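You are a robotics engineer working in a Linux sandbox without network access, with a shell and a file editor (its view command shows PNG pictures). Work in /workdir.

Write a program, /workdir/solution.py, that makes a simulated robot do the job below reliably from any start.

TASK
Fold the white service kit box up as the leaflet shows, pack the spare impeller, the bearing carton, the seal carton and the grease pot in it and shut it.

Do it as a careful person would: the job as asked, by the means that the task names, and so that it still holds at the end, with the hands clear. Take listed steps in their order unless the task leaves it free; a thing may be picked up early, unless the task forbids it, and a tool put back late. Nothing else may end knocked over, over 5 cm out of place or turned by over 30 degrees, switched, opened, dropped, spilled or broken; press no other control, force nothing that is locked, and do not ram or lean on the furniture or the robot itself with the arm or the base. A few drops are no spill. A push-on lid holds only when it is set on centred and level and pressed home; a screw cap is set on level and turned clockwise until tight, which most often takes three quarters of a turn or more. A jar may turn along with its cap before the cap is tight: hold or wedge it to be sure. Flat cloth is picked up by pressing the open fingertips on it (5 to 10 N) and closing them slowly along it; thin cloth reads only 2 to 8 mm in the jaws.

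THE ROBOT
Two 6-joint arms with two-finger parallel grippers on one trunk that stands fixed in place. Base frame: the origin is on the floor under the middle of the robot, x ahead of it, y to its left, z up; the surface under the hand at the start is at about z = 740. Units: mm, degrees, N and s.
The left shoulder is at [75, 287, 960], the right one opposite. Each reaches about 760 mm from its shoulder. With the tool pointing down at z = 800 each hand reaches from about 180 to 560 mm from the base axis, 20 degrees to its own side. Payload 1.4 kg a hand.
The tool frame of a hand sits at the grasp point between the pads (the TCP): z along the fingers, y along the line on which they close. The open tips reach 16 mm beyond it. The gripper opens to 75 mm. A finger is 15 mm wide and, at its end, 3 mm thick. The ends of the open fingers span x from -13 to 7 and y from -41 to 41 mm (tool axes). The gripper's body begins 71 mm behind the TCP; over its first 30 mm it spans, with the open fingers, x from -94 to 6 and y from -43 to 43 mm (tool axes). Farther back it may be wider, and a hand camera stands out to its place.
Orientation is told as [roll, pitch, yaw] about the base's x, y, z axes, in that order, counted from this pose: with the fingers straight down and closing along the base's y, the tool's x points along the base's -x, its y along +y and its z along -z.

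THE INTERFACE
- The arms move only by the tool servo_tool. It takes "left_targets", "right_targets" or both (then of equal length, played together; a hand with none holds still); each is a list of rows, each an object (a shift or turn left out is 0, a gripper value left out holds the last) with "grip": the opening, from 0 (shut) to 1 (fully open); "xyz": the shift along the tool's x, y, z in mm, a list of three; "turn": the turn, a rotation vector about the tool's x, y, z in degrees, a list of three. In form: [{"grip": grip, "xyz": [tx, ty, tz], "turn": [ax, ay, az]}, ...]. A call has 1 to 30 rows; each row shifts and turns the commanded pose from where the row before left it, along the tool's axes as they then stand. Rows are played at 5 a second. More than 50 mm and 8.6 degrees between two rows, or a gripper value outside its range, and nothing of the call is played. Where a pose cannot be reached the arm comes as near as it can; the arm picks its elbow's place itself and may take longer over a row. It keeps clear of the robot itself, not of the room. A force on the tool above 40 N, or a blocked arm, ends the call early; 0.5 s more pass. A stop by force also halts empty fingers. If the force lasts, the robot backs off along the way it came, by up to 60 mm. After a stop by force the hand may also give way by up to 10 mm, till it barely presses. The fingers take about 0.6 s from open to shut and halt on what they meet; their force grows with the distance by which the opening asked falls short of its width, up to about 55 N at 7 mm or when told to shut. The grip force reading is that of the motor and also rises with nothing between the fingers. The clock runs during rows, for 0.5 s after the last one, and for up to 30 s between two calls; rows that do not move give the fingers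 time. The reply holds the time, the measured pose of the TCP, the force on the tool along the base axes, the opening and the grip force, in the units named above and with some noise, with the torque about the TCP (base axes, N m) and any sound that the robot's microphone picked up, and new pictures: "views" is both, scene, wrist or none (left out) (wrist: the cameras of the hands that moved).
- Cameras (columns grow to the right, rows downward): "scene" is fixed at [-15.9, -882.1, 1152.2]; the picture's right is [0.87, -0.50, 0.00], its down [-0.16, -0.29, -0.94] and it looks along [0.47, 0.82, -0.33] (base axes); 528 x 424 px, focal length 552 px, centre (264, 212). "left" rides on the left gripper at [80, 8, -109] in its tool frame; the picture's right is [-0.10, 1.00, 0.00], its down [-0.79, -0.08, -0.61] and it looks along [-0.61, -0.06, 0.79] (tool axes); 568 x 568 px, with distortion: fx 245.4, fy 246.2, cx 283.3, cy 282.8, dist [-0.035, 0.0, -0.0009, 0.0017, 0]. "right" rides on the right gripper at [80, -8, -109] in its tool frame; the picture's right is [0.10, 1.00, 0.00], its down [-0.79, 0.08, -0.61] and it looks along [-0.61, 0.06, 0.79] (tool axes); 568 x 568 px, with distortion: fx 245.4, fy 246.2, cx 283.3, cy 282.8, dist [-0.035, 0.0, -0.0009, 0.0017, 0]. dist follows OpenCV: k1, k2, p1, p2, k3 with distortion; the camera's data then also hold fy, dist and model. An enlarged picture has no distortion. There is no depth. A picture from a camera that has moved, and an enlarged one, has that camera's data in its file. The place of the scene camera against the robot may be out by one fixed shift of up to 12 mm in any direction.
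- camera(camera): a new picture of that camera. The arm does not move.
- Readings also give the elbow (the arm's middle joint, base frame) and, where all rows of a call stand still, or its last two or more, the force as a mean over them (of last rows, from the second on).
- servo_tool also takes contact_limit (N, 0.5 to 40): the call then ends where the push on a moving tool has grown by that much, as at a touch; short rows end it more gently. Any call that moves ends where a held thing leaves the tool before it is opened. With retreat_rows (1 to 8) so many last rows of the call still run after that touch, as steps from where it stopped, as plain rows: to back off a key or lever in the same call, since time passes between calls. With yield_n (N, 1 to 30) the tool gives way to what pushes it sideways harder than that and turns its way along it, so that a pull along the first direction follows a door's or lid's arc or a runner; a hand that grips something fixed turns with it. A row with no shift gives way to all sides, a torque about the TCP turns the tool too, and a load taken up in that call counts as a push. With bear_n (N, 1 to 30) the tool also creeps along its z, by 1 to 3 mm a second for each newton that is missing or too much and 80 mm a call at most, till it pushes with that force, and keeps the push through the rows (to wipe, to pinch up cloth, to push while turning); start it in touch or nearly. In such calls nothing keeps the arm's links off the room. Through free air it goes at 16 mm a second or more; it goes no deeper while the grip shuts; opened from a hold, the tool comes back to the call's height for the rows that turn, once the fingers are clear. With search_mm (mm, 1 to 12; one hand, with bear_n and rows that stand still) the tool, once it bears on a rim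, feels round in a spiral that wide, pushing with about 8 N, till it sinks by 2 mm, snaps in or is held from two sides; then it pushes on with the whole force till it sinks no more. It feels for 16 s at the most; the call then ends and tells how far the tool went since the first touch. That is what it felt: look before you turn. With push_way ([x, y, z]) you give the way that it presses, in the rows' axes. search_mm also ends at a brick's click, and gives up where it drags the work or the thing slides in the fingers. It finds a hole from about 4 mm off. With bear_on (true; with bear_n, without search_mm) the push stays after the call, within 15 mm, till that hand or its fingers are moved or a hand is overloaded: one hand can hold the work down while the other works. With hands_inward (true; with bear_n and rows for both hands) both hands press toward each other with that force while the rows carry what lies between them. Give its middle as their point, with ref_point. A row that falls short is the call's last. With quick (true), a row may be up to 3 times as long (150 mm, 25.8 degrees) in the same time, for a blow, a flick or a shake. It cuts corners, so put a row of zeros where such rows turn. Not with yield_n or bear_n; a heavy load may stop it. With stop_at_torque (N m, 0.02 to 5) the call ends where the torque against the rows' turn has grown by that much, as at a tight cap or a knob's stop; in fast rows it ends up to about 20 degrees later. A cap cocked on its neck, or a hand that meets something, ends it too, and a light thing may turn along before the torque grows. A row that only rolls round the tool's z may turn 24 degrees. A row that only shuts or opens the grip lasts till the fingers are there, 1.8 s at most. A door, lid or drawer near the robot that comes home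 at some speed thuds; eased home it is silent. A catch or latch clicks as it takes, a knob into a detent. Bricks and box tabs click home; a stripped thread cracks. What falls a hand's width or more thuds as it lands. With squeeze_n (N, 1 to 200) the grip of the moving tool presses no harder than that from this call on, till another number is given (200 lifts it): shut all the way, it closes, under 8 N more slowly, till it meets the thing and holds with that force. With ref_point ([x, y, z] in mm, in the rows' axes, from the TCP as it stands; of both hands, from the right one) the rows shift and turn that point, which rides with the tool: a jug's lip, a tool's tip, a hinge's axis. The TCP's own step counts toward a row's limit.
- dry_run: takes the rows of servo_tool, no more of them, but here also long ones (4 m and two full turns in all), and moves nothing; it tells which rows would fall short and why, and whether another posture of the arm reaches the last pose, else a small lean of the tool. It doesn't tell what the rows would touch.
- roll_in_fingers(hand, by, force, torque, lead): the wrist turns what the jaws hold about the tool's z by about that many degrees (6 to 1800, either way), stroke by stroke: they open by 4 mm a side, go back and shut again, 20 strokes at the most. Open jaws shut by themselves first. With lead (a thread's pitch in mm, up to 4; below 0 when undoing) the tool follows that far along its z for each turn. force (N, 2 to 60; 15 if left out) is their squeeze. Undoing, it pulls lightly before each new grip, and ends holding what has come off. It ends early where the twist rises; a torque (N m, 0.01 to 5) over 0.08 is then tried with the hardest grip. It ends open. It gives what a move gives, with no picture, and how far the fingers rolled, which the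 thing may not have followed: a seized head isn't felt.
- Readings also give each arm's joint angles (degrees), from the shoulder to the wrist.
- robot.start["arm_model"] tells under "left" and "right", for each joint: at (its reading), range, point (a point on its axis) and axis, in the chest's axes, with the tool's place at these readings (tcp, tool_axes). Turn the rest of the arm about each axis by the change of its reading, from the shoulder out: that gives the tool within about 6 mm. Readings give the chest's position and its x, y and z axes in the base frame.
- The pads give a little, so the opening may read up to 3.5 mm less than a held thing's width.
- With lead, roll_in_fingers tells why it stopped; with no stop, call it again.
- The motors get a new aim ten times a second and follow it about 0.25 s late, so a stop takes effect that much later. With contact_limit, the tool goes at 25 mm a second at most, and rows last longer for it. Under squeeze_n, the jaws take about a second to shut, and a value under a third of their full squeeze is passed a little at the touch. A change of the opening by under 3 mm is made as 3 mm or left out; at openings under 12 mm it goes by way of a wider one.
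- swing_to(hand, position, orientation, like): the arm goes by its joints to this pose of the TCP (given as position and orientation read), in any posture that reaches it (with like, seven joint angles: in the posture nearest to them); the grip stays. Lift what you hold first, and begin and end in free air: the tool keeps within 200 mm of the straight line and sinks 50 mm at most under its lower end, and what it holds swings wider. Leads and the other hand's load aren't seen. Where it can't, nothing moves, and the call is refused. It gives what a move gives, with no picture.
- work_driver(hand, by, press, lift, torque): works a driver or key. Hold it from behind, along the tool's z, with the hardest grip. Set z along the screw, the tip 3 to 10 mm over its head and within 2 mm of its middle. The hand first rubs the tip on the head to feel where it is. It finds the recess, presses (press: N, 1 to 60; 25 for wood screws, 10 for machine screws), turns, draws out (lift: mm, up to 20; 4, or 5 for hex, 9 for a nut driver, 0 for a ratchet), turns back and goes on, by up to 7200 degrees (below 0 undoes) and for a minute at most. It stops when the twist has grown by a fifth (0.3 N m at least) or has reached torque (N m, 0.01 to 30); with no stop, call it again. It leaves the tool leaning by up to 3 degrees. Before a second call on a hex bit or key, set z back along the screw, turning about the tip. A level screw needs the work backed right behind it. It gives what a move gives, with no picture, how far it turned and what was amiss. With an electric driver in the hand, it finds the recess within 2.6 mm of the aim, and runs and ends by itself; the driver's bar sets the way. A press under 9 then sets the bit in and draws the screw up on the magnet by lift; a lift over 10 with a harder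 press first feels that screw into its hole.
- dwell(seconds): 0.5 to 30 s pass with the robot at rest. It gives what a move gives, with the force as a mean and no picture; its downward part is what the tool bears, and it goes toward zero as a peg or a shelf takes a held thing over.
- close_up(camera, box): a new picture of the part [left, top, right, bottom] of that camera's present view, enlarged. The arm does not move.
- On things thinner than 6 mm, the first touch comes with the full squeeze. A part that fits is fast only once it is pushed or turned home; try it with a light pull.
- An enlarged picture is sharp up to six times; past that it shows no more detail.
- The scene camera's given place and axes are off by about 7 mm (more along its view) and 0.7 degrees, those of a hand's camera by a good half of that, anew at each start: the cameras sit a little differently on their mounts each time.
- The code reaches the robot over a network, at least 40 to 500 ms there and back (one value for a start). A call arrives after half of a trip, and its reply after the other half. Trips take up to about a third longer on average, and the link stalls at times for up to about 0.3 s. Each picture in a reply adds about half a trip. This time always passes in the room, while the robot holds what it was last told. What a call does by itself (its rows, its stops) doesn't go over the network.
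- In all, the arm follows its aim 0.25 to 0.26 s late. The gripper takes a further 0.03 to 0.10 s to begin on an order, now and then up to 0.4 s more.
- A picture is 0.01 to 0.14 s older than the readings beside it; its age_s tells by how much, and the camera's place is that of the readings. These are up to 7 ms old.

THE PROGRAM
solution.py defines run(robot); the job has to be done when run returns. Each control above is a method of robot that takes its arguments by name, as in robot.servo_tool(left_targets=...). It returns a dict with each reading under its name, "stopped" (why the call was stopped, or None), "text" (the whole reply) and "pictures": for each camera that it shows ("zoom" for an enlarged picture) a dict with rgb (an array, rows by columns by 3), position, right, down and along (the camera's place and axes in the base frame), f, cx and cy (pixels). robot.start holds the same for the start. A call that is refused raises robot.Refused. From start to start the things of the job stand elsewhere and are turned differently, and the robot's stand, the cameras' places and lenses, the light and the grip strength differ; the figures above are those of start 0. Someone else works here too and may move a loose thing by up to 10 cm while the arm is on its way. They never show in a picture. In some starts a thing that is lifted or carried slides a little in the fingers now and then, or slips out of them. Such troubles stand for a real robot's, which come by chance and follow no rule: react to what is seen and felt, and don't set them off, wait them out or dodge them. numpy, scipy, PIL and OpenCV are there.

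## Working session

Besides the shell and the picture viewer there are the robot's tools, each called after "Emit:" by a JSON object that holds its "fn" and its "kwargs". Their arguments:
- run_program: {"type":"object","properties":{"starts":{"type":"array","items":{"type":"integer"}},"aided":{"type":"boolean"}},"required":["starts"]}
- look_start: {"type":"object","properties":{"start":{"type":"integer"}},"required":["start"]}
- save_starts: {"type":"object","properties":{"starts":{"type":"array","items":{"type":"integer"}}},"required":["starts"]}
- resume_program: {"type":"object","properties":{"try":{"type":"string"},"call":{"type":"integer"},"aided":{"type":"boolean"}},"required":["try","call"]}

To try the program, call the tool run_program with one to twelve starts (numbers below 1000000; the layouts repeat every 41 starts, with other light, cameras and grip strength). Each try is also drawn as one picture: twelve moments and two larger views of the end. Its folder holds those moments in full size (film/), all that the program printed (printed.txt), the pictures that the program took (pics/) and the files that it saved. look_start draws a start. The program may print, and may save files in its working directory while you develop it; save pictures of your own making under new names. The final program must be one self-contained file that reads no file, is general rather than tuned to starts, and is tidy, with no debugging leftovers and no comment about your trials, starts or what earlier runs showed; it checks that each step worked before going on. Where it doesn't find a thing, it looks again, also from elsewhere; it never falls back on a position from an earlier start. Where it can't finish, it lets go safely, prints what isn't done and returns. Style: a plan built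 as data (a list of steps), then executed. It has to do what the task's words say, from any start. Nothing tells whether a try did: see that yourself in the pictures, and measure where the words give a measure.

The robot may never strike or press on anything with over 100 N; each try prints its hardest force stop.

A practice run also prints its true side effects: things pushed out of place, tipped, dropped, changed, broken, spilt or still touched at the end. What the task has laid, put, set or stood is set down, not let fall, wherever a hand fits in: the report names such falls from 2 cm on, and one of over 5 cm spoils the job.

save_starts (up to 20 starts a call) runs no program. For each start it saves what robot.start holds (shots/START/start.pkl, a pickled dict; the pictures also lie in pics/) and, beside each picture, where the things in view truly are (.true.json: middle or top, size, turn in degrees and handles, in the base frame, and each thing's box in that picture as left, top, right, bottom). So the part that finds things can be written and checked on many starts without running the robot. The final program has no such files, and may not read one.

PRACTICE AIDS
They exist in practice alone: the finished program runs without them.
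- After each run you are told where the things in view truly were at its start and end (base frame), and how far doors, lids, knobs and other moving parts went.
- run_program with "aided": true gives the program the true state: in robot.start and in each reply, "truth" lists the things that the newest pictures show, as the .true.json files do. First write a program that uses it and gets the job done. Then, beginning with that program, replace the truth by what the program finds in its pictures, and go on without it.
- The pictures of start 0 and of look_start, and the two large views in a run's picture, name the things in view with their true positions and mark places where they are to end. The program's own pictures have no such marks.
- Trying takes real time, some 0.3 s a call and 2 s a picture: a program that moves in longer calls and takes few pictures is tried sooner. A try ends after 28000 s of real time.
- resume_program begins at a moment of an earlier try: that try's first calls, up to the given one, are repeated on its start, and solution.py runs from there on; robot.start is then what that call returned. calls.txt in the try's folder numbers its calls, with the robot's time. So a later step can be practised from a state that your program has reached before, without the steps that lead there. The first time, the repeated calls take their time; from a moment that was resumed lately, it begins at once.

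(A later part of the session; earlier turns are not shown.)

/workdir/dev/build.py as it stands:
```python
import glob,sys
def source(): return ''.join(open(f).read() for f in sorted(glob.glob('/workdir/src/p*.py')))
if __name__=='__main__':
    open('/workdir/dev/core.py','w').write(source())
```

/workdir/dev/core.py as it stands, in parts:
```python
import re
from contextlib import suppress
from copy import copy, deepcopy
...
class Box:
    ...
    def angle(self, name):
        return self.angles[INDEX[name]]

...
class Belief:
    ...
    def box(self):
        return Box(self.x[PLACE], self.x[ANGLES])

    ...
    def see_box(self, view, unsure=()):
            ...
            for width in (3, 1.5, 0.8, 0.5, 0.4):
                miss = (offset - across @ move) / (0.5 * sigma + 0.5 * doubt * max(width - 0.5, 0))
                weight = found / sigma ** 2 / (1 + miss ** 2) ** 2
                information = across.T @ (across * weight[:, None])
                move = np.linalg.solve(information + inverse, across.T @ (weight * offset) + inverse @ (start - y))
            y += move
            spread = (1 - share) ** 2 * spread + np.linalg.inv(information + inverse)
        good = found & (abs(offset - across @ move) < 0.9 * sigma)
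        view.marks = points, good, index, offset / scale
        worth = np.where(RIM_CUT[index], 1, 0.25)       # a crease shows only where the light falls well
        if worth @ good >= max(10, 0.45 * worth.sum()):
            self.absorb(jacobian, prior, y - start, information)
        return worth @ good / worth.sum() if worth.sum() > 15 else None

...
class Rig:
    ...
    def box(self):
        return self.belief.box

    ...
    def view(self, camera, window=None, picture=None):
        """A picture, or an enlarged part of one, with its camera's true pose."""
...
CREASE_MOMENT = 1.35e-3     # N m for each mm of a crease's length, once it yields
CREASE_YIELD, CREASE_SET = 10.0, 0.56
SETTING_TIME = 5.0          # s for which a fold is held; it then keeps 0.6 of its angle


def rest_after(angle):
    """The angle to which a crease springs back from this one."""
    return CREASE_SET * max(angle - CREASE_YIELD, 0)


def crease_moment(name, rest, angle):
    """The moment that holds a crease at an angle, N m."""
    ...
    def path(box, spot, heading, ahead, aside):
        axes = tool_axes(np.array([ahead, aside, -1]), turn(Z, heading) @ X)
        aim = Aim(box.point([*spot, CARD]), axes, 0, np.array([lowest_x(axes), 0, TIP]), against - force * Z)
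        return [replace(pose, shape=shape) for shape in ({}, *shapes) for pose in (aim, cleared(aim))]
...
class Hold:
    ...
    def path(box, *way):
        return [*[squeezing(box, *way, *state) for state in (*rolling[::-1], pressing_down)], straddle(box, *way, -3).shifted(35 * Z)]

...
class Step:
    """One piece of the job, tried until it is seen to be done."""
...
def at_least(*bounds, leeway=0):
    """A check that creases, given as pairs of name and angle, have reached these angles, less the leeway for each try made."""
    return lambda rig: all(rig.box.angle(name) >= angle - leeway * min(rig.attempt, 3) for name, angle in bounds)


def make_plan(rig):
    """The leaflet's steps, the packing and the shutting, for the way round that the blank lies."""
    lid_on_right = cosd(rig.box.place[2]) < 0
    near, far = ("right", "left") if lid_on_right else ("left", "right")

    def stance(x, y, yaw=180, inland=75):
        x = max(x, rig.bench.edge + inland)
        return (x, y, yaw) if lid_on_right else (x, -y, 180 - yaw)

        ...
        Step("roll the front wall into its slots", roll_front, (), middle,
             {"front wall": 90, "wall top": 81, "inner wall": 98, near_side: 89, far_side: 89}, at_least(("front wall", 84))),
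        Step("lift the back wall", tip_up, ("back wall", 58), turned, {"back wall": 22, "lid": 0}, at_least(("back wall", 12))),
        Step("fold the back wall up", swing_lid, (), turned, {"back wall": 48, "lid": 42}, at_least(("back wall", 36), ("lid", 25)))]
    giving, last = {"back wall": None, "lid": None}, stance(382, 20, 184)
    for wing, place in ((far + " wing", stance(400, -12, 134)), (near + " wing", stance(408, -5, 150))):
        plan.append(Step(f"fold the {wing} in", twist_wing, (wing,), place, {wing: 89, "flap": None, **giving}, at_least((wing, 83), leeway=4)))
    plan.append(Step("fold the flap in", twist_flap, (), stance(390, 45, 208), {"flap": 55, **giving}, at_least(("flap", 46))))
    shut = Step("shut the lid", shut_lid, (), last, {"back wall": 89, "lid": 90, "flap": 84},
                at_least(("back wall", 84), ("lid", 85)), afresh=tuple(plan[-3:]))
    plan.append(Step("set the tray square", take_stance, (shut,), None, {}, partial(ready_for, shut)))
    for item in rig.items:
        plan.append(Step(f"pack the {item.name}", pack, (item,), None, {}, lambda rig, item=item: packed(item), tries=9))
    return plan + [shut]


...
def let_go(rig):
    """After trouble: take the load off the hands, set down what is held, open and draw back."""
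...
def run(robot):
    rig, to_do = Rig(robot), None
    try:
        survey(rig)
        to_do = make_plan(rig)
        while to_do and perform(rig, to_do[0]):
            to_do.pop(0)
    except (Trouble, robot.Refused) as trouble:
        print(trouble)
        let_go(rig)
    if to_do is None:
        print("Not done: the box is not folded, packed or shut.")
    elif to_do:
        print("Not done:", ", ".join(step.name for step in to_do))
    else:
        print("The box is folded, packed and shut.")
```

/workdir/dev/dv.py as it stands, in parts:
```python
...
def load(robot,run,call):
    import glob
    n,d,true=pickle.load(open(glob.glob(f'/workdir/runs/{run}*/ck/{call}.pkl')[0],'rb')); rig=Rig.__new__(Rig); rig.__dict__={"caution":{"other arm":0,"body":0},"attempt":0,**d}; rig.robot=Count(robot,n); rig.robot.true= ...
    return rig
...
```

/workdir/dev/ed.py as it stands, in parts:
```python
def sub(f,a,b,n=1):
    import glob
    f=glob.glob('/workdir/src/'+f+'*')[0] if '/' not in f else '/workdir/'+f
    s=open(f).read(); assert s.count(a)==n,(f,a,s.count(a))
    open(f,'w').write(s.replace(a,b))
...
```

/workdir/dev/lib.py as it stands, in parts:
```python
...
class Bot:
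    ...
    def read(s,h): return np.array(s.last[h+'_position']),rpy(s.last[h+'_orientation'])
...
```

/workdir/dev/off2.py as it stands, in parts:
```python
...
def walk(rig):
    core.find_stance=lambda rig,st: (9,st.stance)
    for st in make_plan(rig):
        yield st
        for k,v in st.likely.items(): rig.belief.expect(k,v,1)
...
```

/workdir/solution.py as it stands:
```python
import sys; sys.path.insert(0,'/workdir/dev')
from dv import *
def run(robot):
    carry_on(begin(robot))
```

```bash
cd /workdir; ls runs | tail -40 | tr '\n' ' '; echo; for r in runs/08[0-7]_*; do awk '/STEP.*shut the lid/{f=1} f&&/^SEEN/{print}' $r/log.txt 2>/dev/null | sed "s|^|$(basename $r) |" | grep -E 'LID=(6|7|8|9)' | cut -c1-150; done | tail -70; python3 -m pyflakes dev/core.py 2>&1 | head
```

```text
081_start9 082_start1 082_start12 082_start19 082_start20 082_start27 082_start32 082_start39 082_start42 082_start50 082_start68 082_start73 082_start9 083_start1 084_start1 085_start0 085_start10 085_start11 085_start14 085_start2 085_start3 085_start30 085_start5 085_start6 085_start7 085_start8 085_start9 086_start6 087_start10 087_start14 087_start15 087_start16 087_start18 087_start21 087_start22 087_start23 087_start24 087_start25 087_start26 087_start6 
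080_start23 SEEN 706 t1702 s0.73 BW=88 FL=85 LID=95 @379,-38,-3 d6,-5,-1
080_start29 SEEN 885 t1775 s0.81 BW=88 FL=85/70 IW=96/89 LID=95 @385,-32,-8 d-3,-6,-0
080_start3 SEEN 769 t1668 s0.81 BW=88 FL=85/65 LID=95 WT=95/90 @391,50,-169 d4,1,-0
080_start38 SEEN 800 t1588 s0.85 BW=88 FL=85/70 IW=92/87 LID=95 @392,-32,-3 d0,-1,-0
081_start1 SEEN 902 t2044 s0.85 BW=88 FL=86/69 LID=94 RFE=90/94 WT=83/90 @402,34,-175 d-14,-3,-1
081_start12 SEEN 729 t1530 s0.82 BW=88 FL=85/67 IW=97/91 LID=95 @381,39,-169 d0,0,-1
081_start13 SEEN 692 t1578 s0.80 BW=88 FL=86/66 LID=93 WT=79/87 @385,41,-170 d-9,3,1
081_start17 SEEN 700 t1484 s0.78 BW=88 FL=86/69 IW=97/89 LID=94 @388,38,-168 d-3,3,-0
081_start19 SEEN 724 t1479 s0.79 BW=88 FL=86/67 IW=102/90 LID=94 WT=77/82 @401,53,-169 d1,-5,-2
081_start20 SEEN 714 t1616 s0.79 BW=88 FL=86/67 LID=94 @388,41,-170 d1,-2,-0
081_start27 SEEN 728 t1555 s0.85 BW=88 FL=86/70 LID=94 WT=80/88 @383,38,-169 d-4,3,0
081_start32 SEEN 1062 t2362 s0.81 BW=88 FL=86/63 LID=93 WT=80/89 @379,-64,-4 d-16,1,0
081_start35 SEEN 769 t1712 s0.78 BW=88 FL=86/68 IW=100/89 LID=93 WT=79/84 @372,39,-175 d8,-7,-1
081_start4 SEEN 744 t1525 s0.80 BW=88 FL=86/67 LFE=90/94 LID=94 WT=79/87 @405,-49,-7 d-13,0,0
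085_start0 SEEN 707 t1489 s0.77 BW=90 FL=88/75 IW=98/92 LID=92 @371,51,-167 d-2,3,-0
085_start11 SEEN 704 t1690 s0.85 BW=88 FL=85/67 LID=95 RFE=90/94 WT=82/89 @391,42,-176 d0,-1,-1
085_start2 SEEN 764 t1713 s0.83 BW=88 FL=86/66 LID=94 WT=81/88 @396,-39,-5 d-9,0,-0
085_start3 SEEN 684 t1528 s0.84 BW=88 FL=86/66 IW=100/87 LID=94 WT=80/86 @377,41,-168 d2,0,-0
085_start30 SEEN 699 t1454 s0.84 BW=88 FL=87/72 IW=100/83 LFE=90/95 LID=93 WT=80/89 @395,-35,-4 d-10,-2,-0
085_start5 SEEN 831 t1875 s0.82 BW=88 FL=85/68 IW=98/87 LID=95 RFE=90/94 WT=82/87 @391,27,-171 d-4,8,2
085_start7 SEEN 679 t1411 s0.75 BW=88 FL=86/68 LID=94 WT=78/87 @395,40,-175 d-9,0,-0
085_start8 SEEN 668 t1477 s0.78 BW=88 FL=85/66 IW=94/100 LID=94 RFE=90/94 WT=86/91 @386,38,-176 d5,0,-0
085_start9 SEEN 688 t1470 s0.84 BW=88 FL=85/68 LID=95 WT=80/88 @377,39,-169 d4,5,0
087_start10 SEEN 801 t1719 s0.78 BW=88 FL=86/66 IW=101/92 LID=94 @371,40,-169 d9,1,0
087_start14 SEEN 805 t1742 s0.83 BW=88 FL=85/70 LID=95 WT=83/88 @393,40,-168 d-7,1,0
087_start15 SEEN 799 t1939 s0.79 BW=88 FL=85/71 IW=97/89 LID=95 @395,33,-168 d-9,3,0
087_start16 SEEN 734 t1518 s0.73 BW=88 FL=86/74 LID=94 WT=81/88 @386,39,-174 d-2,2,0
087_start18 SEEN 691 t1487 s0.79 BW=88 FL=86/69 IW=98/89 LID=94 @390,43,-166 d-7,-3,-1
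087_start21 SEEN 679 t1387 s0.82 BW=88 FL=85/64 LID=95 WT=83/90 @379,44,-167 d3,-3,0
087_start22 SEEN 661 t1372 s0.59 BW=88/100 FL=87/90 IW=96/91 LID=93/80 @390,47,-166 d-5,-16,-1
087_start22 SEEN 673 t1372 s0.63 BW=88/101 FL=87/61 IW=96/91 LID=93/79 LW=89 @390,47,-166 d-4,-14,-1
087_start22 SEEN 685 t1372 s0.66 BW=88/99 FL=87/59 IW=96/91 LID=93/82 RW=89/79 @390,47,-166 d-4,-15,-1
087_start22 SEEN 697 t1372 s0.65 BW=88/98 FL=87/59 IW=96/91 LID=93/83 RW=89/79 @390,47,-166 d-5,-14,-1
087_start22 SEEN 709 t1502 s0.75 BW=88 FL=85/61 IW=96/91 LID=95 RW=89/79 @402,24,-173 d-7,-6,-2
087_start22 SEEN 747 t1567 s0.78 BW=88 FL=85/71 IW=96/91 LID=95 RFE=90/94 RW=89/80 @401,25,-173 d-7,-5,-1
087_start23 SEEN 661 t1615 s0.75 BW=88 FL=85/69 IW=99/91 LFE=90/95 LID=95 @379,-39,-4 d6,-6,-0
087_start24 SEEN 779 t1614 s0.88 BW=88 FL=85/70 IW=96/100 LID=95 WT=84/91 @381,39,-167 d-4,-5,-1
087_start25 SEEN 742 t1532 s0.76 BW=88 FL=85/68 IW=96/91 LID=95 @385,46,-174 d3,-5,-1
087_start26 SEEN 828 t1909 s0.81 BW=88 FL=85/70 IW=98/103 LID=95 WT=81/87 @386,30,-170 d-6,6,1
087_start6 SEEN 780 t1728 s0.70 BW=88 FL=86 IW=92/105 LID=94 RFE=90/94 @385,46,-173 d-3,-7,-1
python3.13: No module named pyflakes
```

```bash
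cd /workdir; python3 - <<'E'
import json,glob
f=sorted(glob.glob('shots/0/pics/*scene*.true.json')+glob.glob('start0/pics/*scene*.true.json'))
print(f)
d=json.load(open(f[0]))
for t in (d if isinstance(d,list) else d.get('things',d)):
    print(json.dumps(t)[:420])
E
ls runs/087_start14 runs/087_start14/film; ls *.png dev/*.png 2>/dev/null | head -30
```

```text
['shots/0/pics/000_scene.true.json']
{"name": "white service kit box", "centre": [428.0, 18.0, 741.0], "size": [193.0, 173.0, 3.0], "yaw": -175.0, "tilt": 0, "foot_top_z": [740.0, 743.0], "box": [179, 220, 310, 271]}
{"name": "spare impeller", "centre": [639.0, 179.0, 749.0], "size": [54.0, 54.0, 18.0], "yaw": 109.0, "tilt": 0, "foot_top_z": [740.0, 758.0], "box": [282, 194, 304, 208]}
{"name": "white service kit box inside", "top": [428.0, 16.0, 743.0], "size": [166.0, 136.0], "yaw": -175.0}
{"name": "bearing carton", "centre": [424.0, 270.0, 748.0], "size": [50.0, 50.0, 17.0], "yaw": -92.0, "tilt": 0, "foot_top_z": [740.0, 757.0], "box": [179, 196, 207, 212]}
{"name": "seal carton", "centre": [508.0, -498.0, 749.0], "size": [42.0, 42.0, 19.0], "yaw": -111.0, "tilt": 0, "foot_top_z": [740.0, 759.0], "box": [467, 347, 518, 382]}
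{"name": "grease pot", "centre": [302.0, -366.0, 749.0], "size": [45.0, 45.0, 18.0], "yaw": -155.0, "tilt": 0, "foot_top_z": [740.0, 758.0], "box": [276, 342, 312, 374]}
{"name": "white service kit box right lid wing", "centre": [334.0, -213.0, 741.0], "handles": [[320.0, -226.0, 741.0]], "moves": "turns", "axis": [-0.08, 1.0, 0.0], "pivot": [354.0, -208.0, 741.0], "now": 0.0, "shut_open": [90.0, 0.0], "box": [234, 282, 297, 326]}
{"name": "white service kit box lid", "centre": [446.0, -201.0, 741.0], "moves": "turns", "axis": [-1.0, -0.08, 0.0], "pivot": [439.0, -119.0, 741.0], "now": 0.0, "shut_open": [90.0, 0.0], "box": [241, 256, 392, 324]}
{"name": "white service kit box lid flap", "centre": [454.0, -303.0, 741.0], "handles": [[455.0, -317.0, 741.0]], "moves": "turns", "axis": [-1.0, -0.08, 0.0], "pivot": [452.0, -282.0, 741.0], "now": 0.0, "shut_open": [90.0, 0.0], "box": [303, 291, 405, 334]}
{"name": "white service kit box right back ear", "centre": [315.0, -104.0, 741.0], "handles": [[321.0, -125.0, 741.0]], "moves": "turns", "axis": [-1.0, -0.08, 0.0], "pivot": [312.0, -75.0, 741.0], "now": 0.0, "shut_open": [90.0, 0.0], "box": [197, 270, 238, 289]}
{"name": "white service kit box right front ear", "centre": [297.0, 120.0, 741.0], "handles": [[299.0, 143.0, 741.0]], "moves": "turns", "axis": [1.0, 0.08, 0.0], "pivot": [299.0, 91.0, 741.0], "now": -0.0, "shut_open": [90.0, 0.0], "box": [149, 231, 178, 245]}
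{"name": "white service kit box back wall", "centre": [437.0, -94.0, 741.0], "moves": "turns", "axis": [-1.0, -0.08, 0.0], "pivot": [435.0, -69.0, 741.0], "now": -0.0, "shut_open": [90.0, 0.0], "box": [223, 246, 329, 283]}
{"name": "white service kit box right side", "centre": [306.0, 8.0, 741.0], "moves": "turns", "axis": [-0.08, 1.0, 0.0], "pivot": [332.0, 10.0, 741.0], "now": 0.0, "shut_open": [90.0, 0.0], "box": [156, 240, 222, 278]}
{"name": "white service kit box left lid wing", "centre": [557.0, -195.0, 741.0], "handles": [[573.0, -206.0, 741.0]], "moves": "turns", "axis": [0.08, -1.0, 0.0], "pivot": [537.0, -194.0, 741.0], "now": 0.0, "shut_open": [90.0, 0.0], "box": [330, 256, 400, 288]}
{"name": "white service kit box front wall", "centre": [419.0, 130.0, 741.0], "moves": "turns", "axis": [1.0, 0.08, 0.0], "pivot": [421.0, 104.0, 741.0], "now": -0.0, "shut_open": [90.0, 0.0], "box": [168, 214, 261, 240]}
{"name": "white service kit box wall top", "centre": [416.0, 158.0, 741.0], "moves": "turns", "axis": [1.0, 0.08, 0.0], "pivot": [417.0, 155.0, 741.0], "now": -0.0, "shut_open": [90.0, 0.0], "box": [169, 213, 247, 231]}
runs/087_start14:
calls.txt
ck
film
film.png
fit
log.txt
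obs
pics
printed.txt
solution.py

runs/087_start14/film:
00_0s.png
01_80s.png
02_138s.png
03_266s.png
04_422s.png
05_681s.png
06_840s.png
07_1143s.png
08_1224s.png
09_1397s.png
10_1555s.png
11_1742s.png
```

View /workdir/runs/087_start14/film.png

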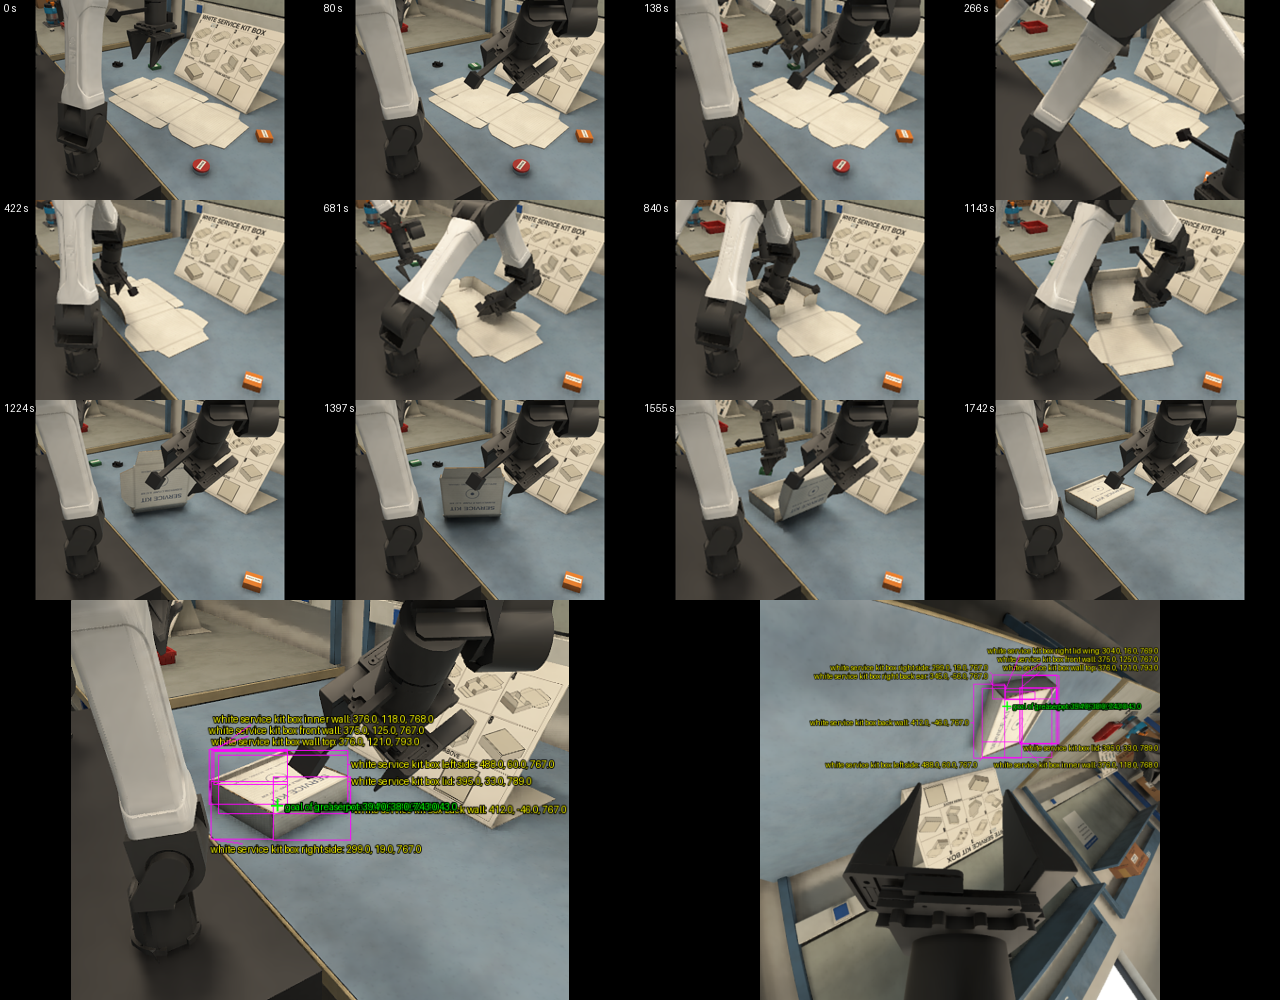

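```bash
cd /workdir; awk '/STEP.*shut the lid/{f=1} f' runs/087_start14/log.txt | cut -c1-170 | tail -42
```

```text
STEP 767 shut the lid
  pair ('right', (-30, -1, 0, -30), (-25, 1, -20))
768 travel r@-30,198,107 e0,-5,-2 r0,0,1 F-2,0,-0 w0/40
770 travel l@-25,-80,111 e0,-2,-3 r0,-1,0 F1,1,-2 w40/0
771 land l@-23,-80,60 e2,-2,-4 r-1,-2,0 F1,1,-1 w40/0
772 land l@-26,-79,53 e-1,-1,-1 r0,0,0 F1,0,-3 w40/1
773 land l@-26,-79,53 e0,0,-1 r0,0,0 F-2,-1,-4 w40/2
775 shut_lid l@-27,-79,52 e-2,-1,-2 r0,0,0 F0,0,-2 w28/2
776 shut_lid r@-31,197,107 e-1,-6,-1 r0,0,0 F-2,0,-1 w0/39
777 shut_lid r@-29,171,87 e1,-3,-2 r0,-1,0 F0,-1,-0 w0/39
778 shut_lid r@-29,154,95 e1,-7,1 r0,0,1 F2,-1,1 w0/39 BW=38
779 shut_lid r@-28,142,84 e2,-7,3 r-1,0,0 F-1,0,-1 w0/39 LID=33 BW=41
780 shut_lid r@-29,133,70 e1,-7,4 r-1,-1,0 F0,-1,-2 w0/40 LID=36 BW=44
781 shut_lid r@-29,124,54 e1,-9,4 r-1,0,0 F0,-1,-1 w0/39 BW=47 LID=38
782 shut_lid r@-28,109,63 e2,-6,-1 r-1,-1,0 F2,-1,2 w0/40 BW=64
783 shut_lid r@-30,89,66 e0,-6,-2 r-1,0,0 F0,-2,1 w0/40 box397,20,741,-175,0 BW=79 LID=41
784 shut_lid r@-32,70,65 e-2,-6,-2 r0,1,0 F-1,-2,-0 w0/40 box398,22,742,-174,0 BW=90 LID=48
785 shut_lid r@-31,56,71 e-1,-2,-2 r0,0,-0 F1,-3,1 w0/40 LID=61
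786 shut_lid r@-31,25,87 e-1,-6,1 r0,0,0 F-1,-2,-1 w0/40 box398,22,744,-174,2
787 shut_lid r@-33,3,97 e-3,1,-1 r1,0,-0 F-3,-4,-3 w0/39
788 shut_lid r@-34,-11,104 e-4,5,-1 r1,0,-1 F-3,-5,-2 w0/40
789 shut_lid r@-34,-11,103 e-4,-1,-1 r1,1,-0 F3,-2,-3 w0/40 FL=54
790 shut_lid l@-26,-86,49 e-1,-8,-5 r-1,-1,0 F-1,2,2 w31/0 box399,25,741,-173,0 FL=62 BW=88
791 shut_lid l@-26,-86,50 e-1,-8,-4 r0,-1,0 F-1,3,2 w34/0 FL=73 BW=86
792 shut_lid l@-26,-91,48 e-1,-13,-6 r-2,0,0 F-1,3,1 w40/0 box399,29,741,-172,0 LID=60 FL=92
793 shut_lid r@-34,-21,88 e-4,-7,-11 r1,1,0 F-2,-3,-3 w0/40 box400,32,741,-170,0 LID=74 FL=99 imp430,64,752,-67,0
794 shut_lid r@-33,-21,87 e-3,-3,-1 r0,0,-0 F-4,-5,-8 w0/40
795 shut_lid r@-33,-21,86 e-3,0,9 r-1,0,-0 F-3,-7,-12 w0/40
796 shut_lid r@-33,-22,87 e-3,1,17 r-2,-1,-1 F-4,-9,-15 w0/40
797 shut_lid l@-14,-97,100 e-6,-7,0 r-1,1,-0 F2,-1,0 w41/0 box393,40,741,-168,0 LID=95 FL=85 BW=88 imp421,75,752,-65,0 bea339,68,751,-169,0 sea353,2,752,-168,0
798 __exit__ l@1,-100,179 e-6,-1,4 r1,1,-1 F-1,0,0 w41/0
800 shut_lid r@-25,-27,55 e5,-4,-14 r1,-2,-0 F-2,-2,1 w0/40
801 shut_lid r@-33,33,175 e-3,-4,1 r0,1,0 F1,0,1 w0/39
802 travel l@83,-310,262 e-2,-1,2 r0,0,-0 F1,-1,2 w74/0
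803 travel r@133,327,262 e1,-3,2 r0,1,0 F2,0,-1 w75/0
SEEN 805 t1742 s0.83 BW=88 FL=85/70 LID=95 WT=83/88 @393,40,-168 d-7,1,0
END 805 1741.5
```

```bash
cd /workdir; cat dev/ed.py; cat > /tmp/e1.py <<'E'
import sys; sys.path.insert(0,'/workdir/dev')
from ed import *
sub('p1','import re\nfrom contextlib','''"""Fold the service kit box as its leaflet shows, pack the four spares in it and shut it.

A model of the box's panels is fitted to the pictures; that also tells the errors of the arms and cameras.
make_plan lists the steps as data. For each one the box is first moved to where both arms can work on it,
then the step is done and its outcome is measured, and it is tried again until it is seen to be done.
"""
import re
from contextlib''')
sub('p2','        view.marks = points, good, index, offset / scale\n','')
sub('p6','''def make_plan(rig):''','''def lid_is_home(rig):
    """The back wall stands, the lid lies level with the rim or lower, and the flap doesn't stick out."""
    back, lid, flap = (rig.box.angle(name) for name in ("back wall", "lid", "flap"))
    return back >= 84 and back + lid >= 177 and flap >= 35


def make_plan(rig):''')
sub('p6','''    shut = Step("shut the lid", shut_lid, (), last, {"back wall": 89, "lid": 90, "flap": 84},
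                at_least(("back wall", 84), ("lid", 85)), afresh=tuple(plan[-3:]))''','''    shut = Step("shut the lid", shut_lid, (), last, {"back wall": 89, "lid": 90, "flap": 84}, lid_is_home, afresh=tuple(plan[-3:]))''')
E
python3 /tmp/e1.py; python3 dev/build.py; python3 - <<'E'
import ast,re,collections
s=open('/workdir/dev/core.py').read(); t=ast.parse(s)
names=collections.Counter(re.findall(r'[A-Za-z_]\w*',s))
for n in ast.walk(t):
    if isinstance(n,(ast.FunctionDef,ast.ClassDef)) and names[n.name]<2: print('unused def',n.name)
    if isinstance(n,(ast.Import,ast.ImportFrom)):
        for a in n.names:
            if names[a.asname or a.name]<2: print('unused import',a.name)
    if isinstance(n,ast.Name) and isinstance(n.ctx,ast.Store) and names[n.id]<2: print('unused name',n.id)
    if isinstance(n,ast.Attribute) and isinstance(n.ctx,ast.Store) and names[n.attr]<2: print('unused attr',n.attr)
for f in ast.walk(t):
    if isinstance(f,ast.FunctionDef):
        loads={n.id for n in ast.walk(f) if isinstance(n,ast.Name) and isinstance(n.ctx,ast.Load)}
        st={n.id for n in ast.walk(f) if isinstance(n,ast.Name) and isinstance(n.ctx,ast.Store)}|{a.arg for a in f.args.args}
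        u=st-loads-{'_','self'}
        if u: print(f.name,u)
print(max(map(len,s.split('\n'))), sum(len(l)>140 for l in s.split('\n')))
E
```

```text
def sub(f,a,b,n=1):
    import glob
    f=glob.glob('/workdir/src/'+f+'*')[0] if '/' not in f else '/workdir/'+f
    s=open(f).read(); assert s.count(a)==n,(f,a,s.count(a))
    open(f,'w').write(s.replace(a,b))
def swap(f,name,new):
    """replace a whole def (top level or method) by new text"""
    import glob,re
    f=glob.glob('/workdir/src/'+f+'*')[0]; s=open(f).read()
    m=re.search(r'^( *)def '+name+r'\(.*?(?=\n+\1(?:def |class |@|# |[A-Z_]+ ?[=,])|\n+(?:def |class |@|# -|[A-Z_]+ ?[=,])|\n*\Z)',s,re.S|re.M); assert m,name
    open(f,'w').write(s[:m.start()]+new.strip('\n')+s[m.end():])
unused def rest_after
unused def run
unused def __post_init__
unused def __enter__
unused def __exit__
path {'box'}
path {'box'}
path {'box'}
158 14
```

```bash
cd /workdir; cat > /tmp/e2.py <<'E'
import sys; sys.path.insert(0,'/workdir/dev')
from ed import *
sub('p4','''def rest_after(angle):
    """The angle to which a crease springs back from this one."""
    return CREASE_SET * max(angle - CREASE_YIELD, 0)


''','')
sub('p4','CREASE_YIELD, CREASE_SET = 10.0, 0.56','CREASE_YIELD = 10.0         # degrees from which a fold stays in part\nCREASE_SET = 0.56           # the share of the rest that stays')
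sub('p4','SETTING_TIME = 5.0          # s for which a fold is held; it then keeps 0.6 of its angle','SETTING_TIME = 5.0          # s for which a fold is held so that it sets')
sub('p6','''    except (Trouble, robot.Refused) as trouble:
        print(trouble)
        let_go(rig)
''','''    except Exception as trouble:
        print("Giving up:", trouble)
        with suppress(Exception):
            let_go(rig)
''')
E
python3 /tmp/e2.py; python3 dev/build.py; cp solution.py dev/stub_begin.py; cp dev/core.py solution.py; python3 -c "
import importlib.util as u; s=u.spec_from_file_location('s','/workdir/solution.py'); m=u.module_from_spec(s); import sys; sys.modules['s']=m; s.loader.exec_module(m); print('ok')"; grep -n "open(\|pickle\|truth\|/workdir" solution.py
```

```text
ok
```

Emit:
{"fn": "run_program", "kwargs": {"starts": [40,69,70,72,74,75,77,78,79,80,83,114]}}

```text
start 40: the program ran to its end; ended at 2257 s after 1011 calls; force stops 0; side effects: none; picture: runs/088_start40/film.png
truly, at the start (base frame, mm): white service kit box middle [410.0, -64.0, 741.0], turned 168.0 degrees; spare impeller middle [517.0, 247.0, 749.0], turned -115.0 degrees; white service kit box inside top [410.0, -66.0, 743.0], turned 168.0 degrees; bearing carton middle [467.0, 384.0, 748.0], turned -166.0 degrees; seal carton middle [350.0, -466.0, 749.0], turned 15.0 degrees; grease pot middle [638.0, -470.0, 749.0], turned 127.0 degrees; white service kit box right lid wing middle [254.0, -258.0, 741.0], turned to 0.0 degrees (shut 90.0, open 0.0); white service kit box lid middle [364.0, -279.0, 741.0], turned to 0.0 degrees (shut 90.0, open 0.0); white service kit box back wall middle [386.0, -174.0, 741.0], turned to -0.0 degrees (shut 90.0,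 open 0.0); white service kit box right back ear middle [267.0, -148.0, 741.0], turned to 0.0 degrees (shut 90.0, open 0.0); white service kit box lid flap middle [342.0, -379.0, 741.0], turned to 0.0 degrees (shut 90.0, open 0.0); white service kit box left lid wing middle [472.0, -306.0, 741.0], turned to 0.0 degrees (shut 90.0, open 0.0); white service kit box left back ear middle [506.0, -199.0, 741.0], turned to 0.0 degrees (shut 90.0, open 0.0); white service kit box right side middle [291.0, -39.0, 741.0], turned to 0.0 degrees (shut 90.0, open 0.0); white service kit box left side middle [530.0, -90.0, 741.0], turned to 0.0 degrees (shut 90.0, open 0.0); white service kit box front wall middle [434.0, 45.0, 741.0], turned to -0.0 degrees (shut 90.0, open 0.0)
truly, at the end (base frame, mm): white service kit box middle [372.0, 20.0, 741.0], turned -176.0 degrees; spare impeller middle [409.0, 59.0, 752.0], turned 39.0 degrees; white service kit box inside top [372.0, 19.0, 743.0], turned -176.0 degrees; bearing carton middle [320.0, 54.0, 751.0], turned 94.0 degrees; seal carton middle [656.0, -348.0, 761.0], turned 15.0 degrees; grease pot middle [638.0, -470.0, 749.0], turned 127.0 degrees; white service kit box lid flap middle [385.0, -148.0, 945.0], turned to 55.8 degrees (shut 90.0, open 0.0); white service kit box right lid wing middle [290.0, -123.0, 861.0], turned to 87.3 degrees (shut 90.0, open 0.0); white service kit box lid middle [384.0, -133.0, 851.0], turned to 30.1 degrees (shut 90.0, open 0.0); white service kit box wall top middle [366.0, 103.0, 793.0], turned to 77.2 degrees (shut 90.0, open 0.0); white service kit box left lid wing middle [475.0, -108.0, 861.0], turned to 89.6 degrees (shut 90.0, open 0.0); white service kit box front wall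 middle [365.0, 107.0, 767.0], turned to 89.6 degrees (shut 90.0, open 0.0); white service kit box inner wall middle [366.0, 100.0, 769.0], turned to 101.8 degrees (shut 90.0, open 0.0); white service kit box right back ear middle [310.0, -68.0, 768.0], turned to 90.2 degrees (shut 90.0, open 0.0); white service kit box back wall middle [380.0, -86.0, 758.0], turned to 39.9 degrees (shut 90.0, open 0.0); white service kit box right side middle [275.0, 13.0, 767.0], turned to 88.5 degrees (shut 90.0, open 0.0)
truly, parts that move: white service kit box right lid wing turns from 90 (shut) to 0 (open) degrees: 0 at the start, 0 to 148.7 on the way, 87.3 at the end; white service kit box lid turns from 90 (shut) to 0 (open) degrees: 0 at the start, -0.7 to 69.6 on the way, 30.1 at the end; white service kit box back wall turns from 90 (shut) to 0 (open) degrees: -0 at the start, -0.9 to 90.5 on the way, 39.9 at the end; white service kit box right back ear turns from 90 (shut) to 0 (open) degrees: 0 at the start, -20.1 to 155.5 on the way, 90.2 at the end; white service kit box lid flap turns from 90 (shut) to 0 (open) degrees: 0 at the start, -25.1 to 97.2 on the way, 55.8 at the end; white service kit box left lid wing turns from 90 (shut) to 0 (open) degrees: 0 at the start, -0.1 to 152.9 on the way, 89.6 at the end; white service kit box left back ear turns from 90 (shut) to 0 (open) degrees: 0 at the start, -24 to 149.4 on the way, 88.1 at the end; white service kit box right side turns from 90 (shut) to 0 (open) degrees: 0 at the start, 0 to 143.5 on the way, 88.5 at the end
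pack the seal carton: the seal carton can't be made out
pack the seal carton: the seal carton can't be made out
pack the seal carton: the seal carton can't be made out
pack the seal carton: the seal carton can't be made out
pack the seal carton: the seal carton can't be made out
pack the seal carton: the seal carton can't be made out
pack the seal carton: the seal carton can't be made out
pack the seal carton: the seal carton can't be made out
Not done: pack the seal carton, pack the grease pot, shut the lid

start 69: the program ran to its end; ended at 1435 s after 658 calls; force stops 0; side effects: none; picture: runs/088_start69/film.png
truly, at the start (base frame, mm): white service kit box middle [422.0, -38.0, 741.0], turned 176.0 degrees; spare impeller middle [314.0, 265.0, 749.0], turned -85.0 degrees; white service kit box inside top [422.0, -39.0, 743.0], turned 176.0 degrees; bearing carton middle [458.0, 341.0, 748.0], turned 89.0 degrees; seal carton middle [446.0, -508.0, 749.0], turned -98.0 degrees; grease pot middle [649.0, -327.0, 749.0], turned 96.0 degrees; white service kit box right front ear middle [308.0, 82.0, 741.0], turned to -0.0 degrees (shut 90.0, open 0.0); white service kit box right side middle [300.0, -30.0, 741.0], turned to 0.0 degrees (shut 90.0, open 0.0); white service kit box front wall middle [429.0, 74.0, 741.0], turned to -0.0 degrees (shut 90.0, open 0.0); white service kit box wall top middle [431.0, 103.0, 741.0], turned to -0.0 degrees (shut 90.0, open 0.0); white service kit box inner wall middle [433.0, 132.0, 741.0], turned to -0.0 degrees (shut 90.0, open 0.0); white service kit box lid flap middle [402.0, -359.0, 741.0], turned to 0.0 degrees (shut 90.0, open 0.0); white service kit box right back ear middle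 [293.0, -141.0, 741.0], turned to 0.0 degrees (shut 90.0, open 0.0); white service kit box right lid wing middle [296.0, -253.0, 741.0], turned to 0.0 degrees (shut 90.0, open 0.0); white service kit box back wall middle [415.0, -150.0, 741.0], turned to -0.0 degrees (shut 90.0, open 0.0); white service kit box lid middle [408.0, -257.0, 741.0], turned to 0.0 degrees (shut 90.0, open 0.0)
truly, at the end (base frame, mm): white service kit box middle [383.0, 31.0, 741.0], turned -168.0 degrees; white service kit box wall top middle [366.0, 113.0, 793.0], turned to 83.2 degrees (shut 90.0, open 0.0); white service kit box front wall middle [366.0, 116.0, 767.0], turned to 89.5 degrees (shut 90.0, open 0.0); white service kit box inner wall middle [367.0, 109.0, 768.0], turned to 96.1 degrees (shut 90.0, open 0.0); white service kit box lid flap middle [368.0, 105.0, 765.0], turned to 84.8 degrees (shut 90.0, open 0.0); white service kit box right back ear middle [334.0, -64.0, 767.0], turned to 89.7 degrees (shut 90.0, open 0.0); white service kit box lid middle [385.0, 24.0, 789.0], turned to 94.7 degrees (shut 90.0, open 0.0); white service kit box back wall middle [401.0, -55.0, 767.0], turned to 87.7 degrees (shut 90.0, open 0.0); white service kit box right side middle [289.0, 12.0, 767.0], turned to 89.7 degrees (shut 90.0, open 0.0); white service kit box right lid wing middle [294.0, 8.0, 769.0], turned to 89.2 degrees (shut 90.0, open 0.0); white service kit box left side middle [478.0, 51.0, 767.0], turned to 89.7 degrees (shut 90.0, open 0.0)
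truly, parts that move: white service kit box right front ear turns from 90 (shut) to 0 (open) degrees: -0 at the start, -20.5 to 154.2 on the way, 89.9 at the end; white service kit box right side turns from 90 (shut) to 0 (open) degrees: 0 at the start, 0 to 143.6 on the way, 89.7 at the end; white service kit box front wall turns from 90 (shut) to 0 (open) degrees: -0 at the start, -0.1 to 90.8 on the way, 89.5 at the end; white service kit box wall top turns from 90 (shut) to 0 (open) degrees: -0 at the start, -0.3 to 97.2 on the way, 83.2 at the end; white service kit box inner wall turns from 90 (shut) to 0 (open) degrees: -0 at the start, -0 to 112.7 on the way, 96.1 at the end; white service kit box lid flap turns from 90 (shut) to 0 (open) degrees: 0 at the start, -21.1 to 99.5 on the way, 84.8 at the end; white service kit box right back ear turns from 90 (shut) to 0 (open) degrees: 0 at the start, -20.5 to 154.5 on the way, 89.7 at the end; white service kit box right lid wing turns from 90 (shut) to 0 (open) degrees: 0 at the start, 0 to 153.5 on the way, 89.2 at the end
The box is folded, packed and shut.

start 70: the program ran to its end; ended at 1731 s after 827 calls; force stops 0; side effects: none; picture: runs/088_start70/film.png
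truly, at the start (base frame, mm): white service kit box middle [434.0, 29.0, 741.0], turned 15.0 degrees; spare impeller middle [613.0, 423.0, 749.0], turned 30.0 degrees; white service kit box inside top [434.0, 30.0, 743.0], turned 15.0 degrees; bearing carton middle [308.0, 416.0, 748.0], turned -77.0 degrees; seal carton middle [618.0, -248.0, 749.0], turned 130.0 degrees; grease pot middle [429.0, -305.0, 749.0], turned -33.0 degrees; white service kit box left front ear middle [345.0, -112.0, 741.0], turned to -0.0 degrees (shut 90.0, open 0.0); white service kit box left side middle [316.0, -3.0, 741.0], turned to 0.0 degrees (shut 90.0, open 0.0); white service kit box left back ear middle [287.0, 105.0, 741.0], turned to 0.0 degrees (shut 90.0, open 0.0); white service kit box left lid wing middle [269.0, 215.0, 741.0], turned to 0.0 degrees (shut 90.0, open 0.0); white service kit box front wall middle [463.0, -80.0, 741.0], turned to -0.0 degrees (shut 90.0, open 0.0); white service kit box wall top middle [471.0, -108.0, 741.0], turned to -0.0 degrees (shut 90.0, open 0.0); white service kit box back wall middle [405.0, 137.0, 741.0], turned to -0.0 degrees (shut 90.0, open 0.0); white service kit box lid middle [377.0, 240.0, 741.0], turned to 0.0 degrees (shut 90.0, open 0.0); white service kit box inner wall middle [478.0, -135.0, 741.0], turned to -0.0 degrees (shut 90.0, open 0.0); white service kit box lid flap middle [351.0, 339.0, 741.0], turned to 0.0 degrees (shut 90.0, open 0.0)
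truly, at the end (base frame, mm): white service kit box middle [385.0, -33.0, 741.0], turned -12.0 degrees; white service kit box wall top middle [368.0, -115.0, 793.0], turned to 79.6 degrees (shut 90.0, open 0.0); white service kit box front wall middle [367.0, -118.0, 767.0], turned to 89.6 degrees (shut 90.0, open 0.0); white service kit box inner wall middle [369.0, -111.0, 769.0], turned to 99.7 degrees (shut 90.0, open 0.0); white service kit box left back ear middle [336.0, 62.0, 767.0], turned to 89.7 degrees (shut 90.0, open 0.0); white service kit box lid middle [387.0, -26.0, 789.0], turned to 94.7 degrees (shut 90.0, open 0.0); white service kit box back wall middle [403.0, 52.0, 767.0], turned to 87.7 degrees (shut 90.0, open 0.0); white service kit box left side middle [291.0, -13.0, 767.0], turned to 89.7 degrees (shut 90.0, open 0.0); white service kit box left lid wing middle [296.0, -10.0, 769.0], turned to 89.3 degrees (shut 90.0, open 0.0); white service kit box right side middle [479.0, -53.0, 767.0], turned to 90.3 degrees (shut 90.0, open 0.0); white service kit box right lid wing middle [476.0, -48.0, 769.0], turned to 89.2 degrees (shut 90.0, open 0.0)
truly, parts that move: white service kit box left front ear turns from 90 (shut) to 0 (open) degrees: -0 at the start, -20.1 to 154.6 on the way, 89.6 at the end; white service kit box left side turns from 90 (shut) to 0 (open) degrees: 0 at the start, 0 to 143.5 on the way, 89.7 at the end; white service kit box left back ear turns from 90 (shut) to 0 (open) degrees: 0 at the start, -20.1 to 154.6 on the way, 89.7 at the end; white service kit box left lid wing turns from 90 (shut) to 0 (open) degrees: 0 at the start, 0 to 153.4 on the way, 89.3 at the end; white service kit box front wall turns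 from 90 (shut) to 0 (open) degrees: -0 at the start, -0.1 to 90.6 on the way, 89.6 at the end; white service kit box wall top turns from 90 (shut) to 0 (open) degrees: -0 at the start, -1.6 to 97.6 on the way, 79.6 at the end; white service kit box back wall turns from 90 (shut) to 0 (open) degrees: -0 at the start, -0.8 to 90.5 on the way, 87.7 at the end; white service kit box lid turns from 90 (shut) to 0 (open) degrees: 0 at the start, -0.7 to 94.7 on the way, 94.7 at the end
fold the right side up: the left arm can't reach [524.  -7. 775.]
fold the right back ear in: the card is not flat in the fingers
shut the lid: stopped in row 3 (right hand): the held thing left the tool; the commanded pose is now the measured one
fold the right wing in: there is no place for the box at which that can be done
fold the left wing in: there is no place for the box at which that can be done
The box is folded, packed and shut.

start 72: the program ran to its end; ended at 1761 s after 775 calls; force stops 0; side effects: none; picture: runs/088_start72/film.png
truly, at the start (base frame, mm): white service kit box middle [380.0, -19.0, 741.0], turned 160.0 degrees; spare impeller middle [527.0, 243.0, 749.0], turned -166.0 degrees; white service kit box inside top [379.0, -20.0, 743.0], turned 160.0 degrees; bearing carton middle [339.0, 342.0, 748.0], turned 18.0 degrees; seal carton middle [533.0, -446.0, 749.0], turned -28.0 degrees; grease pot middle [450.0, -475.0, 749.0], turned -116.0 degrees; white service kit box right side middle [265.0, 23.0, 741.0], turned to 0.0 degrees (shut 90.0, open 0.0); white service kit box back wall middle [341.0, -124.0, 741.0], turned to -0.0 degrees (shut 90.0, open 0.0); white service kit box lid middle [304.0, -225.0, 741.0], turned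 to 0.0 degrees (shut 90.0, open 0.0); white service kit box right front ear middle [304.0, 129.0, 741.0], turned to -0.0 degrees (shut 90.0, open 0.0); white service kit box left back ear middle [456.0, -166.0, 741.0], turned to 0.0 degrees (shut 90.0, open 0.0); white service kit box left lid wing middle [408.0, -266.0, 741.0], turned to 0.0 degrees (shut 90.0, open 0.0); white service kit box right back ear middle [227.0, -81.0, 741.0], turned to 0.0 degrees (shut 90.0, open 0.0); white service kit box right lid wing middle [198.0, -189.0, 741.0], turned to 0.0 degrees (shut 90.0, open 0.0); white service kit box front wall middle [419.0, 86.0, 741.0], turned to -0.0 degrees (shut 90.0, open 0.0); white service kit box lid flap middle [269.0, -321.0, 741.0], turned to 0.0 degrees (shut 90.0, open 0.0)
truly, at the end (base frame, mm): white service kit box middle [378.0, 42.0, 741.0], turned -173.0 degrees; white service kit box wall top middle [368.0, 125.0, 793.0], turned to 86.0 degrees (shut 90.0, open 0.0); white service kit box front wall middle [368.0, 128.0, 767.0], turned to 89.4 degrees (shut 90.0, open 0.0); white service kit box inner wall middle [369.0, 121.0, 768.0], turned to 93.1 degrees (shut 90.0, open 0.0); white service kit box right back ear middle [320.0, -49.0, 767.0], turned to 89.5 degrees (shut 90.0, open 0.0); white service kit box lid middle [379.0, 35.0, 790.0], turned to 94.1 degrees (shut 90.0, open 0.0); white service kit box right side middle [282.0, 31.0, 767.0], turned to 89.5 degrees (shut 90.0, open 0.0); white service kit box right lid wing middle [286.0, 27.0, 770.0], turned to 88.5 degrees (shut 90.0, open 0.0); white service kit box back wall middle [388.0, -45.0, 767.0], turned to 87.6 degrees (shut 90.0, open 0.0); white service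 kit box left lid wing middle [470.0, 48.0, 770.0], turned to 89.4 degrees (shut 90.0, open 0.0); white service kit box left side middle [474.0, 53.0, 767.0], turned to 89.5 degrees (shut 90.0, open 0.0)
truly, parts that move: white service kit box right side turns from 90 (shut) to 0 (open) degrees: 0 at the start, 0 to 136.8 on the way, 89.5 at the end; white service kit box back wall turns from 90 (shut) to 0 (open) degrees: -0 at the start, -0.9 to 90.5 on the way, 87.6 at the end; white service kit box lid turns from 90 (shut) to 0 (open) degrees: 0 at the start, -0.6 to 94.1 on the way, 94.1 at the end; white service kit box right front ear turns from 90 (shut) to 0 (open) degrees: -0 at the start, -4.7 to 154.1 on the way, 89.6 at the end; white service kit box left back ear turns from 90 (shut) to 0 (open) degrees: 0 at the start, -56.6 to 144.9 on the way, 89.4 at the end; white service kit box left lid wing turns from 90 (shut) to 0 (open) degrees: 0 at the start, -0.3 to 153.9 on the way, 89.4 at the end; white service kit box right back ear turns from 90 (shut) to 0 (open) degrees: 0 at the start, -4.6 to 155.1 on the way, 89.5 at the end; white service kit box right lid wing turns from 90 (shut) to 0 (open) degrees: 0 at the start, 0 to 151.7 on the way, 88.5 at the end
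shut the lid: stopped in row 1 (left hand): the held thing left the tool; the commanded pose is now the measured one
fold the left wing in: there is no place for the box at which that can be done
fold the right wing in: there is no place for the box at which that can be done
The box is folded, packed and shut.

start 74: the program ran to its end; ended at 1563 s after 679 calls; force stops 0; side effects: none; picture: runs/088_start74/film.png
truly, at the start (base frame, mm): white service kit box middle [507.0, 124.0, 741.0], turned 161.0 degrees; spare impeller middle [504.0, 443.0, 749.0], turned -123.0 degrees; white service kit box inside top [507.0, 122.0, 743.0], turned 161.0 degrees; bearing carton middle [322.0, 339.0, 748.0], turned -59.0 degrees; seal carton middle [512.0, -251.0, 749.0], turned 147.0 degrees; grease pot middle [479.0, -431.0, 749.0], turned 46.0 degrees; white service kit box right side middle [392.0, 164.0, 741.0], turned to 0.0 degrees (shut 90.0, open 0.0); white service kit box right front ear middle [429.0, 270.0, 741.0], turned to -0.0 degrees (shut 90.0, open 0.0); white service kit box right back ear middle [355.0, 59.0, 741.0], turned to 0.0 degrees (shut 90.0, open 0.0); white service kit box front wall middle [544.0, 230.0, 741.0], turned to -0.0 degrees (shut 90.0, open 0.0); white service kit box wall top middle [554.0, 257.0, 741.0], turned to -0.0 degrees (shut 90.0, open 0.0); white service kit box inner wall middle [563.0, 284.0, 741.0], turned to -0.0 degrees (shut 90.0, open 0.0); white service kit box back wall middle [470.0, 18.0, 741.0], turned to -0.0 degrees (shut 90.0, open 0.0); white service kit box right lid wing middle [328.0, -49.0, 741.0], turned to 0.0 degrees (shut 90.0, open 0.0); white service kit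 box lid flap middle [400.0, -180.0, 741.0], turned to 0.0 degrees (shut 90.0, open 0.0); white service kit box left side middle [622.0, 83.0, 741.0], turned to 0.0 degrees (shut 90.0, open 0.0)
truly, at the end (base frame, mm): white service kit box middle [387.0, 35.0, 741.0], turned -168.0 degrees; spare impeller middle [415.0, 69.0, 752.0], turned 174.0 degrees; white service kit box inside top [387.0, 34.0, 743.0], turned -168.0 degrees; bearing carton middle [331.0, 63.0, 751.0], turned -78.0 degrees; white service kit box wall top middle [370.0, 117.0, 793.0], turned to 82.4 degrees (shut 90.0, open 0.0); white service kit box front wall middle [369.0, 120.0, 767.0], turned to 89.5 degrees (shut 90.0, open 0.0); white service kit box inner wall middle [370.0, 113.0, 768.0], turned to 96.8 degrees (shut 90.0, open 0.0); white service kit box lid flap middle [371.0, 109.0, 765.0], turned to 85.0 degrees (shut 90.0, open 0.0); white service kit box right back ear middle [337.0, -60.0, 767.0], turned to 89.5 degrees (shut 90.0, open 0.0); white service kit box lid middle [388.0, 28.0, 789.0], turned to 94.7 degrees (shut 90.0, open 0.0); white service kit box back wall middle [404.0, -51.0, 767.0], turned to 87.6 degrees (shut 90.0, open 0.0); white service kit box right side middle [292.0, 16.0, 767.0], turned to 89.7 degrees (shut 90.0, open 0.0); white service kit box right lid wing middle [297.0, 12.0, 769.0], turned to 89.0 degrees (shut 90.0, open 0.0); white service kit box left side middle [481.0, 55.0, 767.0], turned to 90.1 degrees (shut 90.0, open 0.0); white service kit box left lid wing middle [478.0, 50.0, 769.0], turned to 89.4 degrees (shut 90.0, open 0.0); white service kit box left back ear middle [470.0, -33.0, 767.0], turned to 89.5 degrees (shut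 90.0, open 0.0)
truly, parts that move: white service kit box right side turns from 90 (shut) to 0 (open) degrees: 0 at the start, 0 to 143.1 on the way, 89.7 at the end; white service kit box right front ear turns from 90 (shut) to 0 (open) degrees: -0 at the start, -19 to 154.3 on the way, 89.6 at the end; white service kit box right back ear turns from 90 (shut) to 0 (open) degrees: 0 at the start, -19 to 155.4 on the way, 89.5 at the end; white service kit box front wall turns from 90 (shut) to 0 (open) degrees: -0 at the start, -0.1 to 91.3 on the way, 89.5 at the end; white service kit box wall top turns from 90 (shut) to 0 (open) degrees: -0 at the start, -0.4 to 97.1 on the way, 82.4 at the end; white service kit box inner wall turns from 90 (shut) to 0 (open) degrees: -0 at the start, -0.1 to 110.3 on the way, 96.8 at the end; white service kit box back wall turns from 90 (shut) to 0 (open) degrees: -0 at the start, -1.1 to 90.5 on the way, 87.6 at the end; white service kit box right lid wing turns from 90 (shut) to 0 (open) degrees: 0 at the start, 0 to 153.2 on the way, 89 at the end
lift the back wall: stopped in row 9 (left hand): the held thing left the tool; the commanded pose is now the measured one
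The box is folded, packed and shut.

start 75: the program ran to its end; ended at 1103 s after 593 calls; force stops 0; side effects: none; picture: runs/088_start75/film.png
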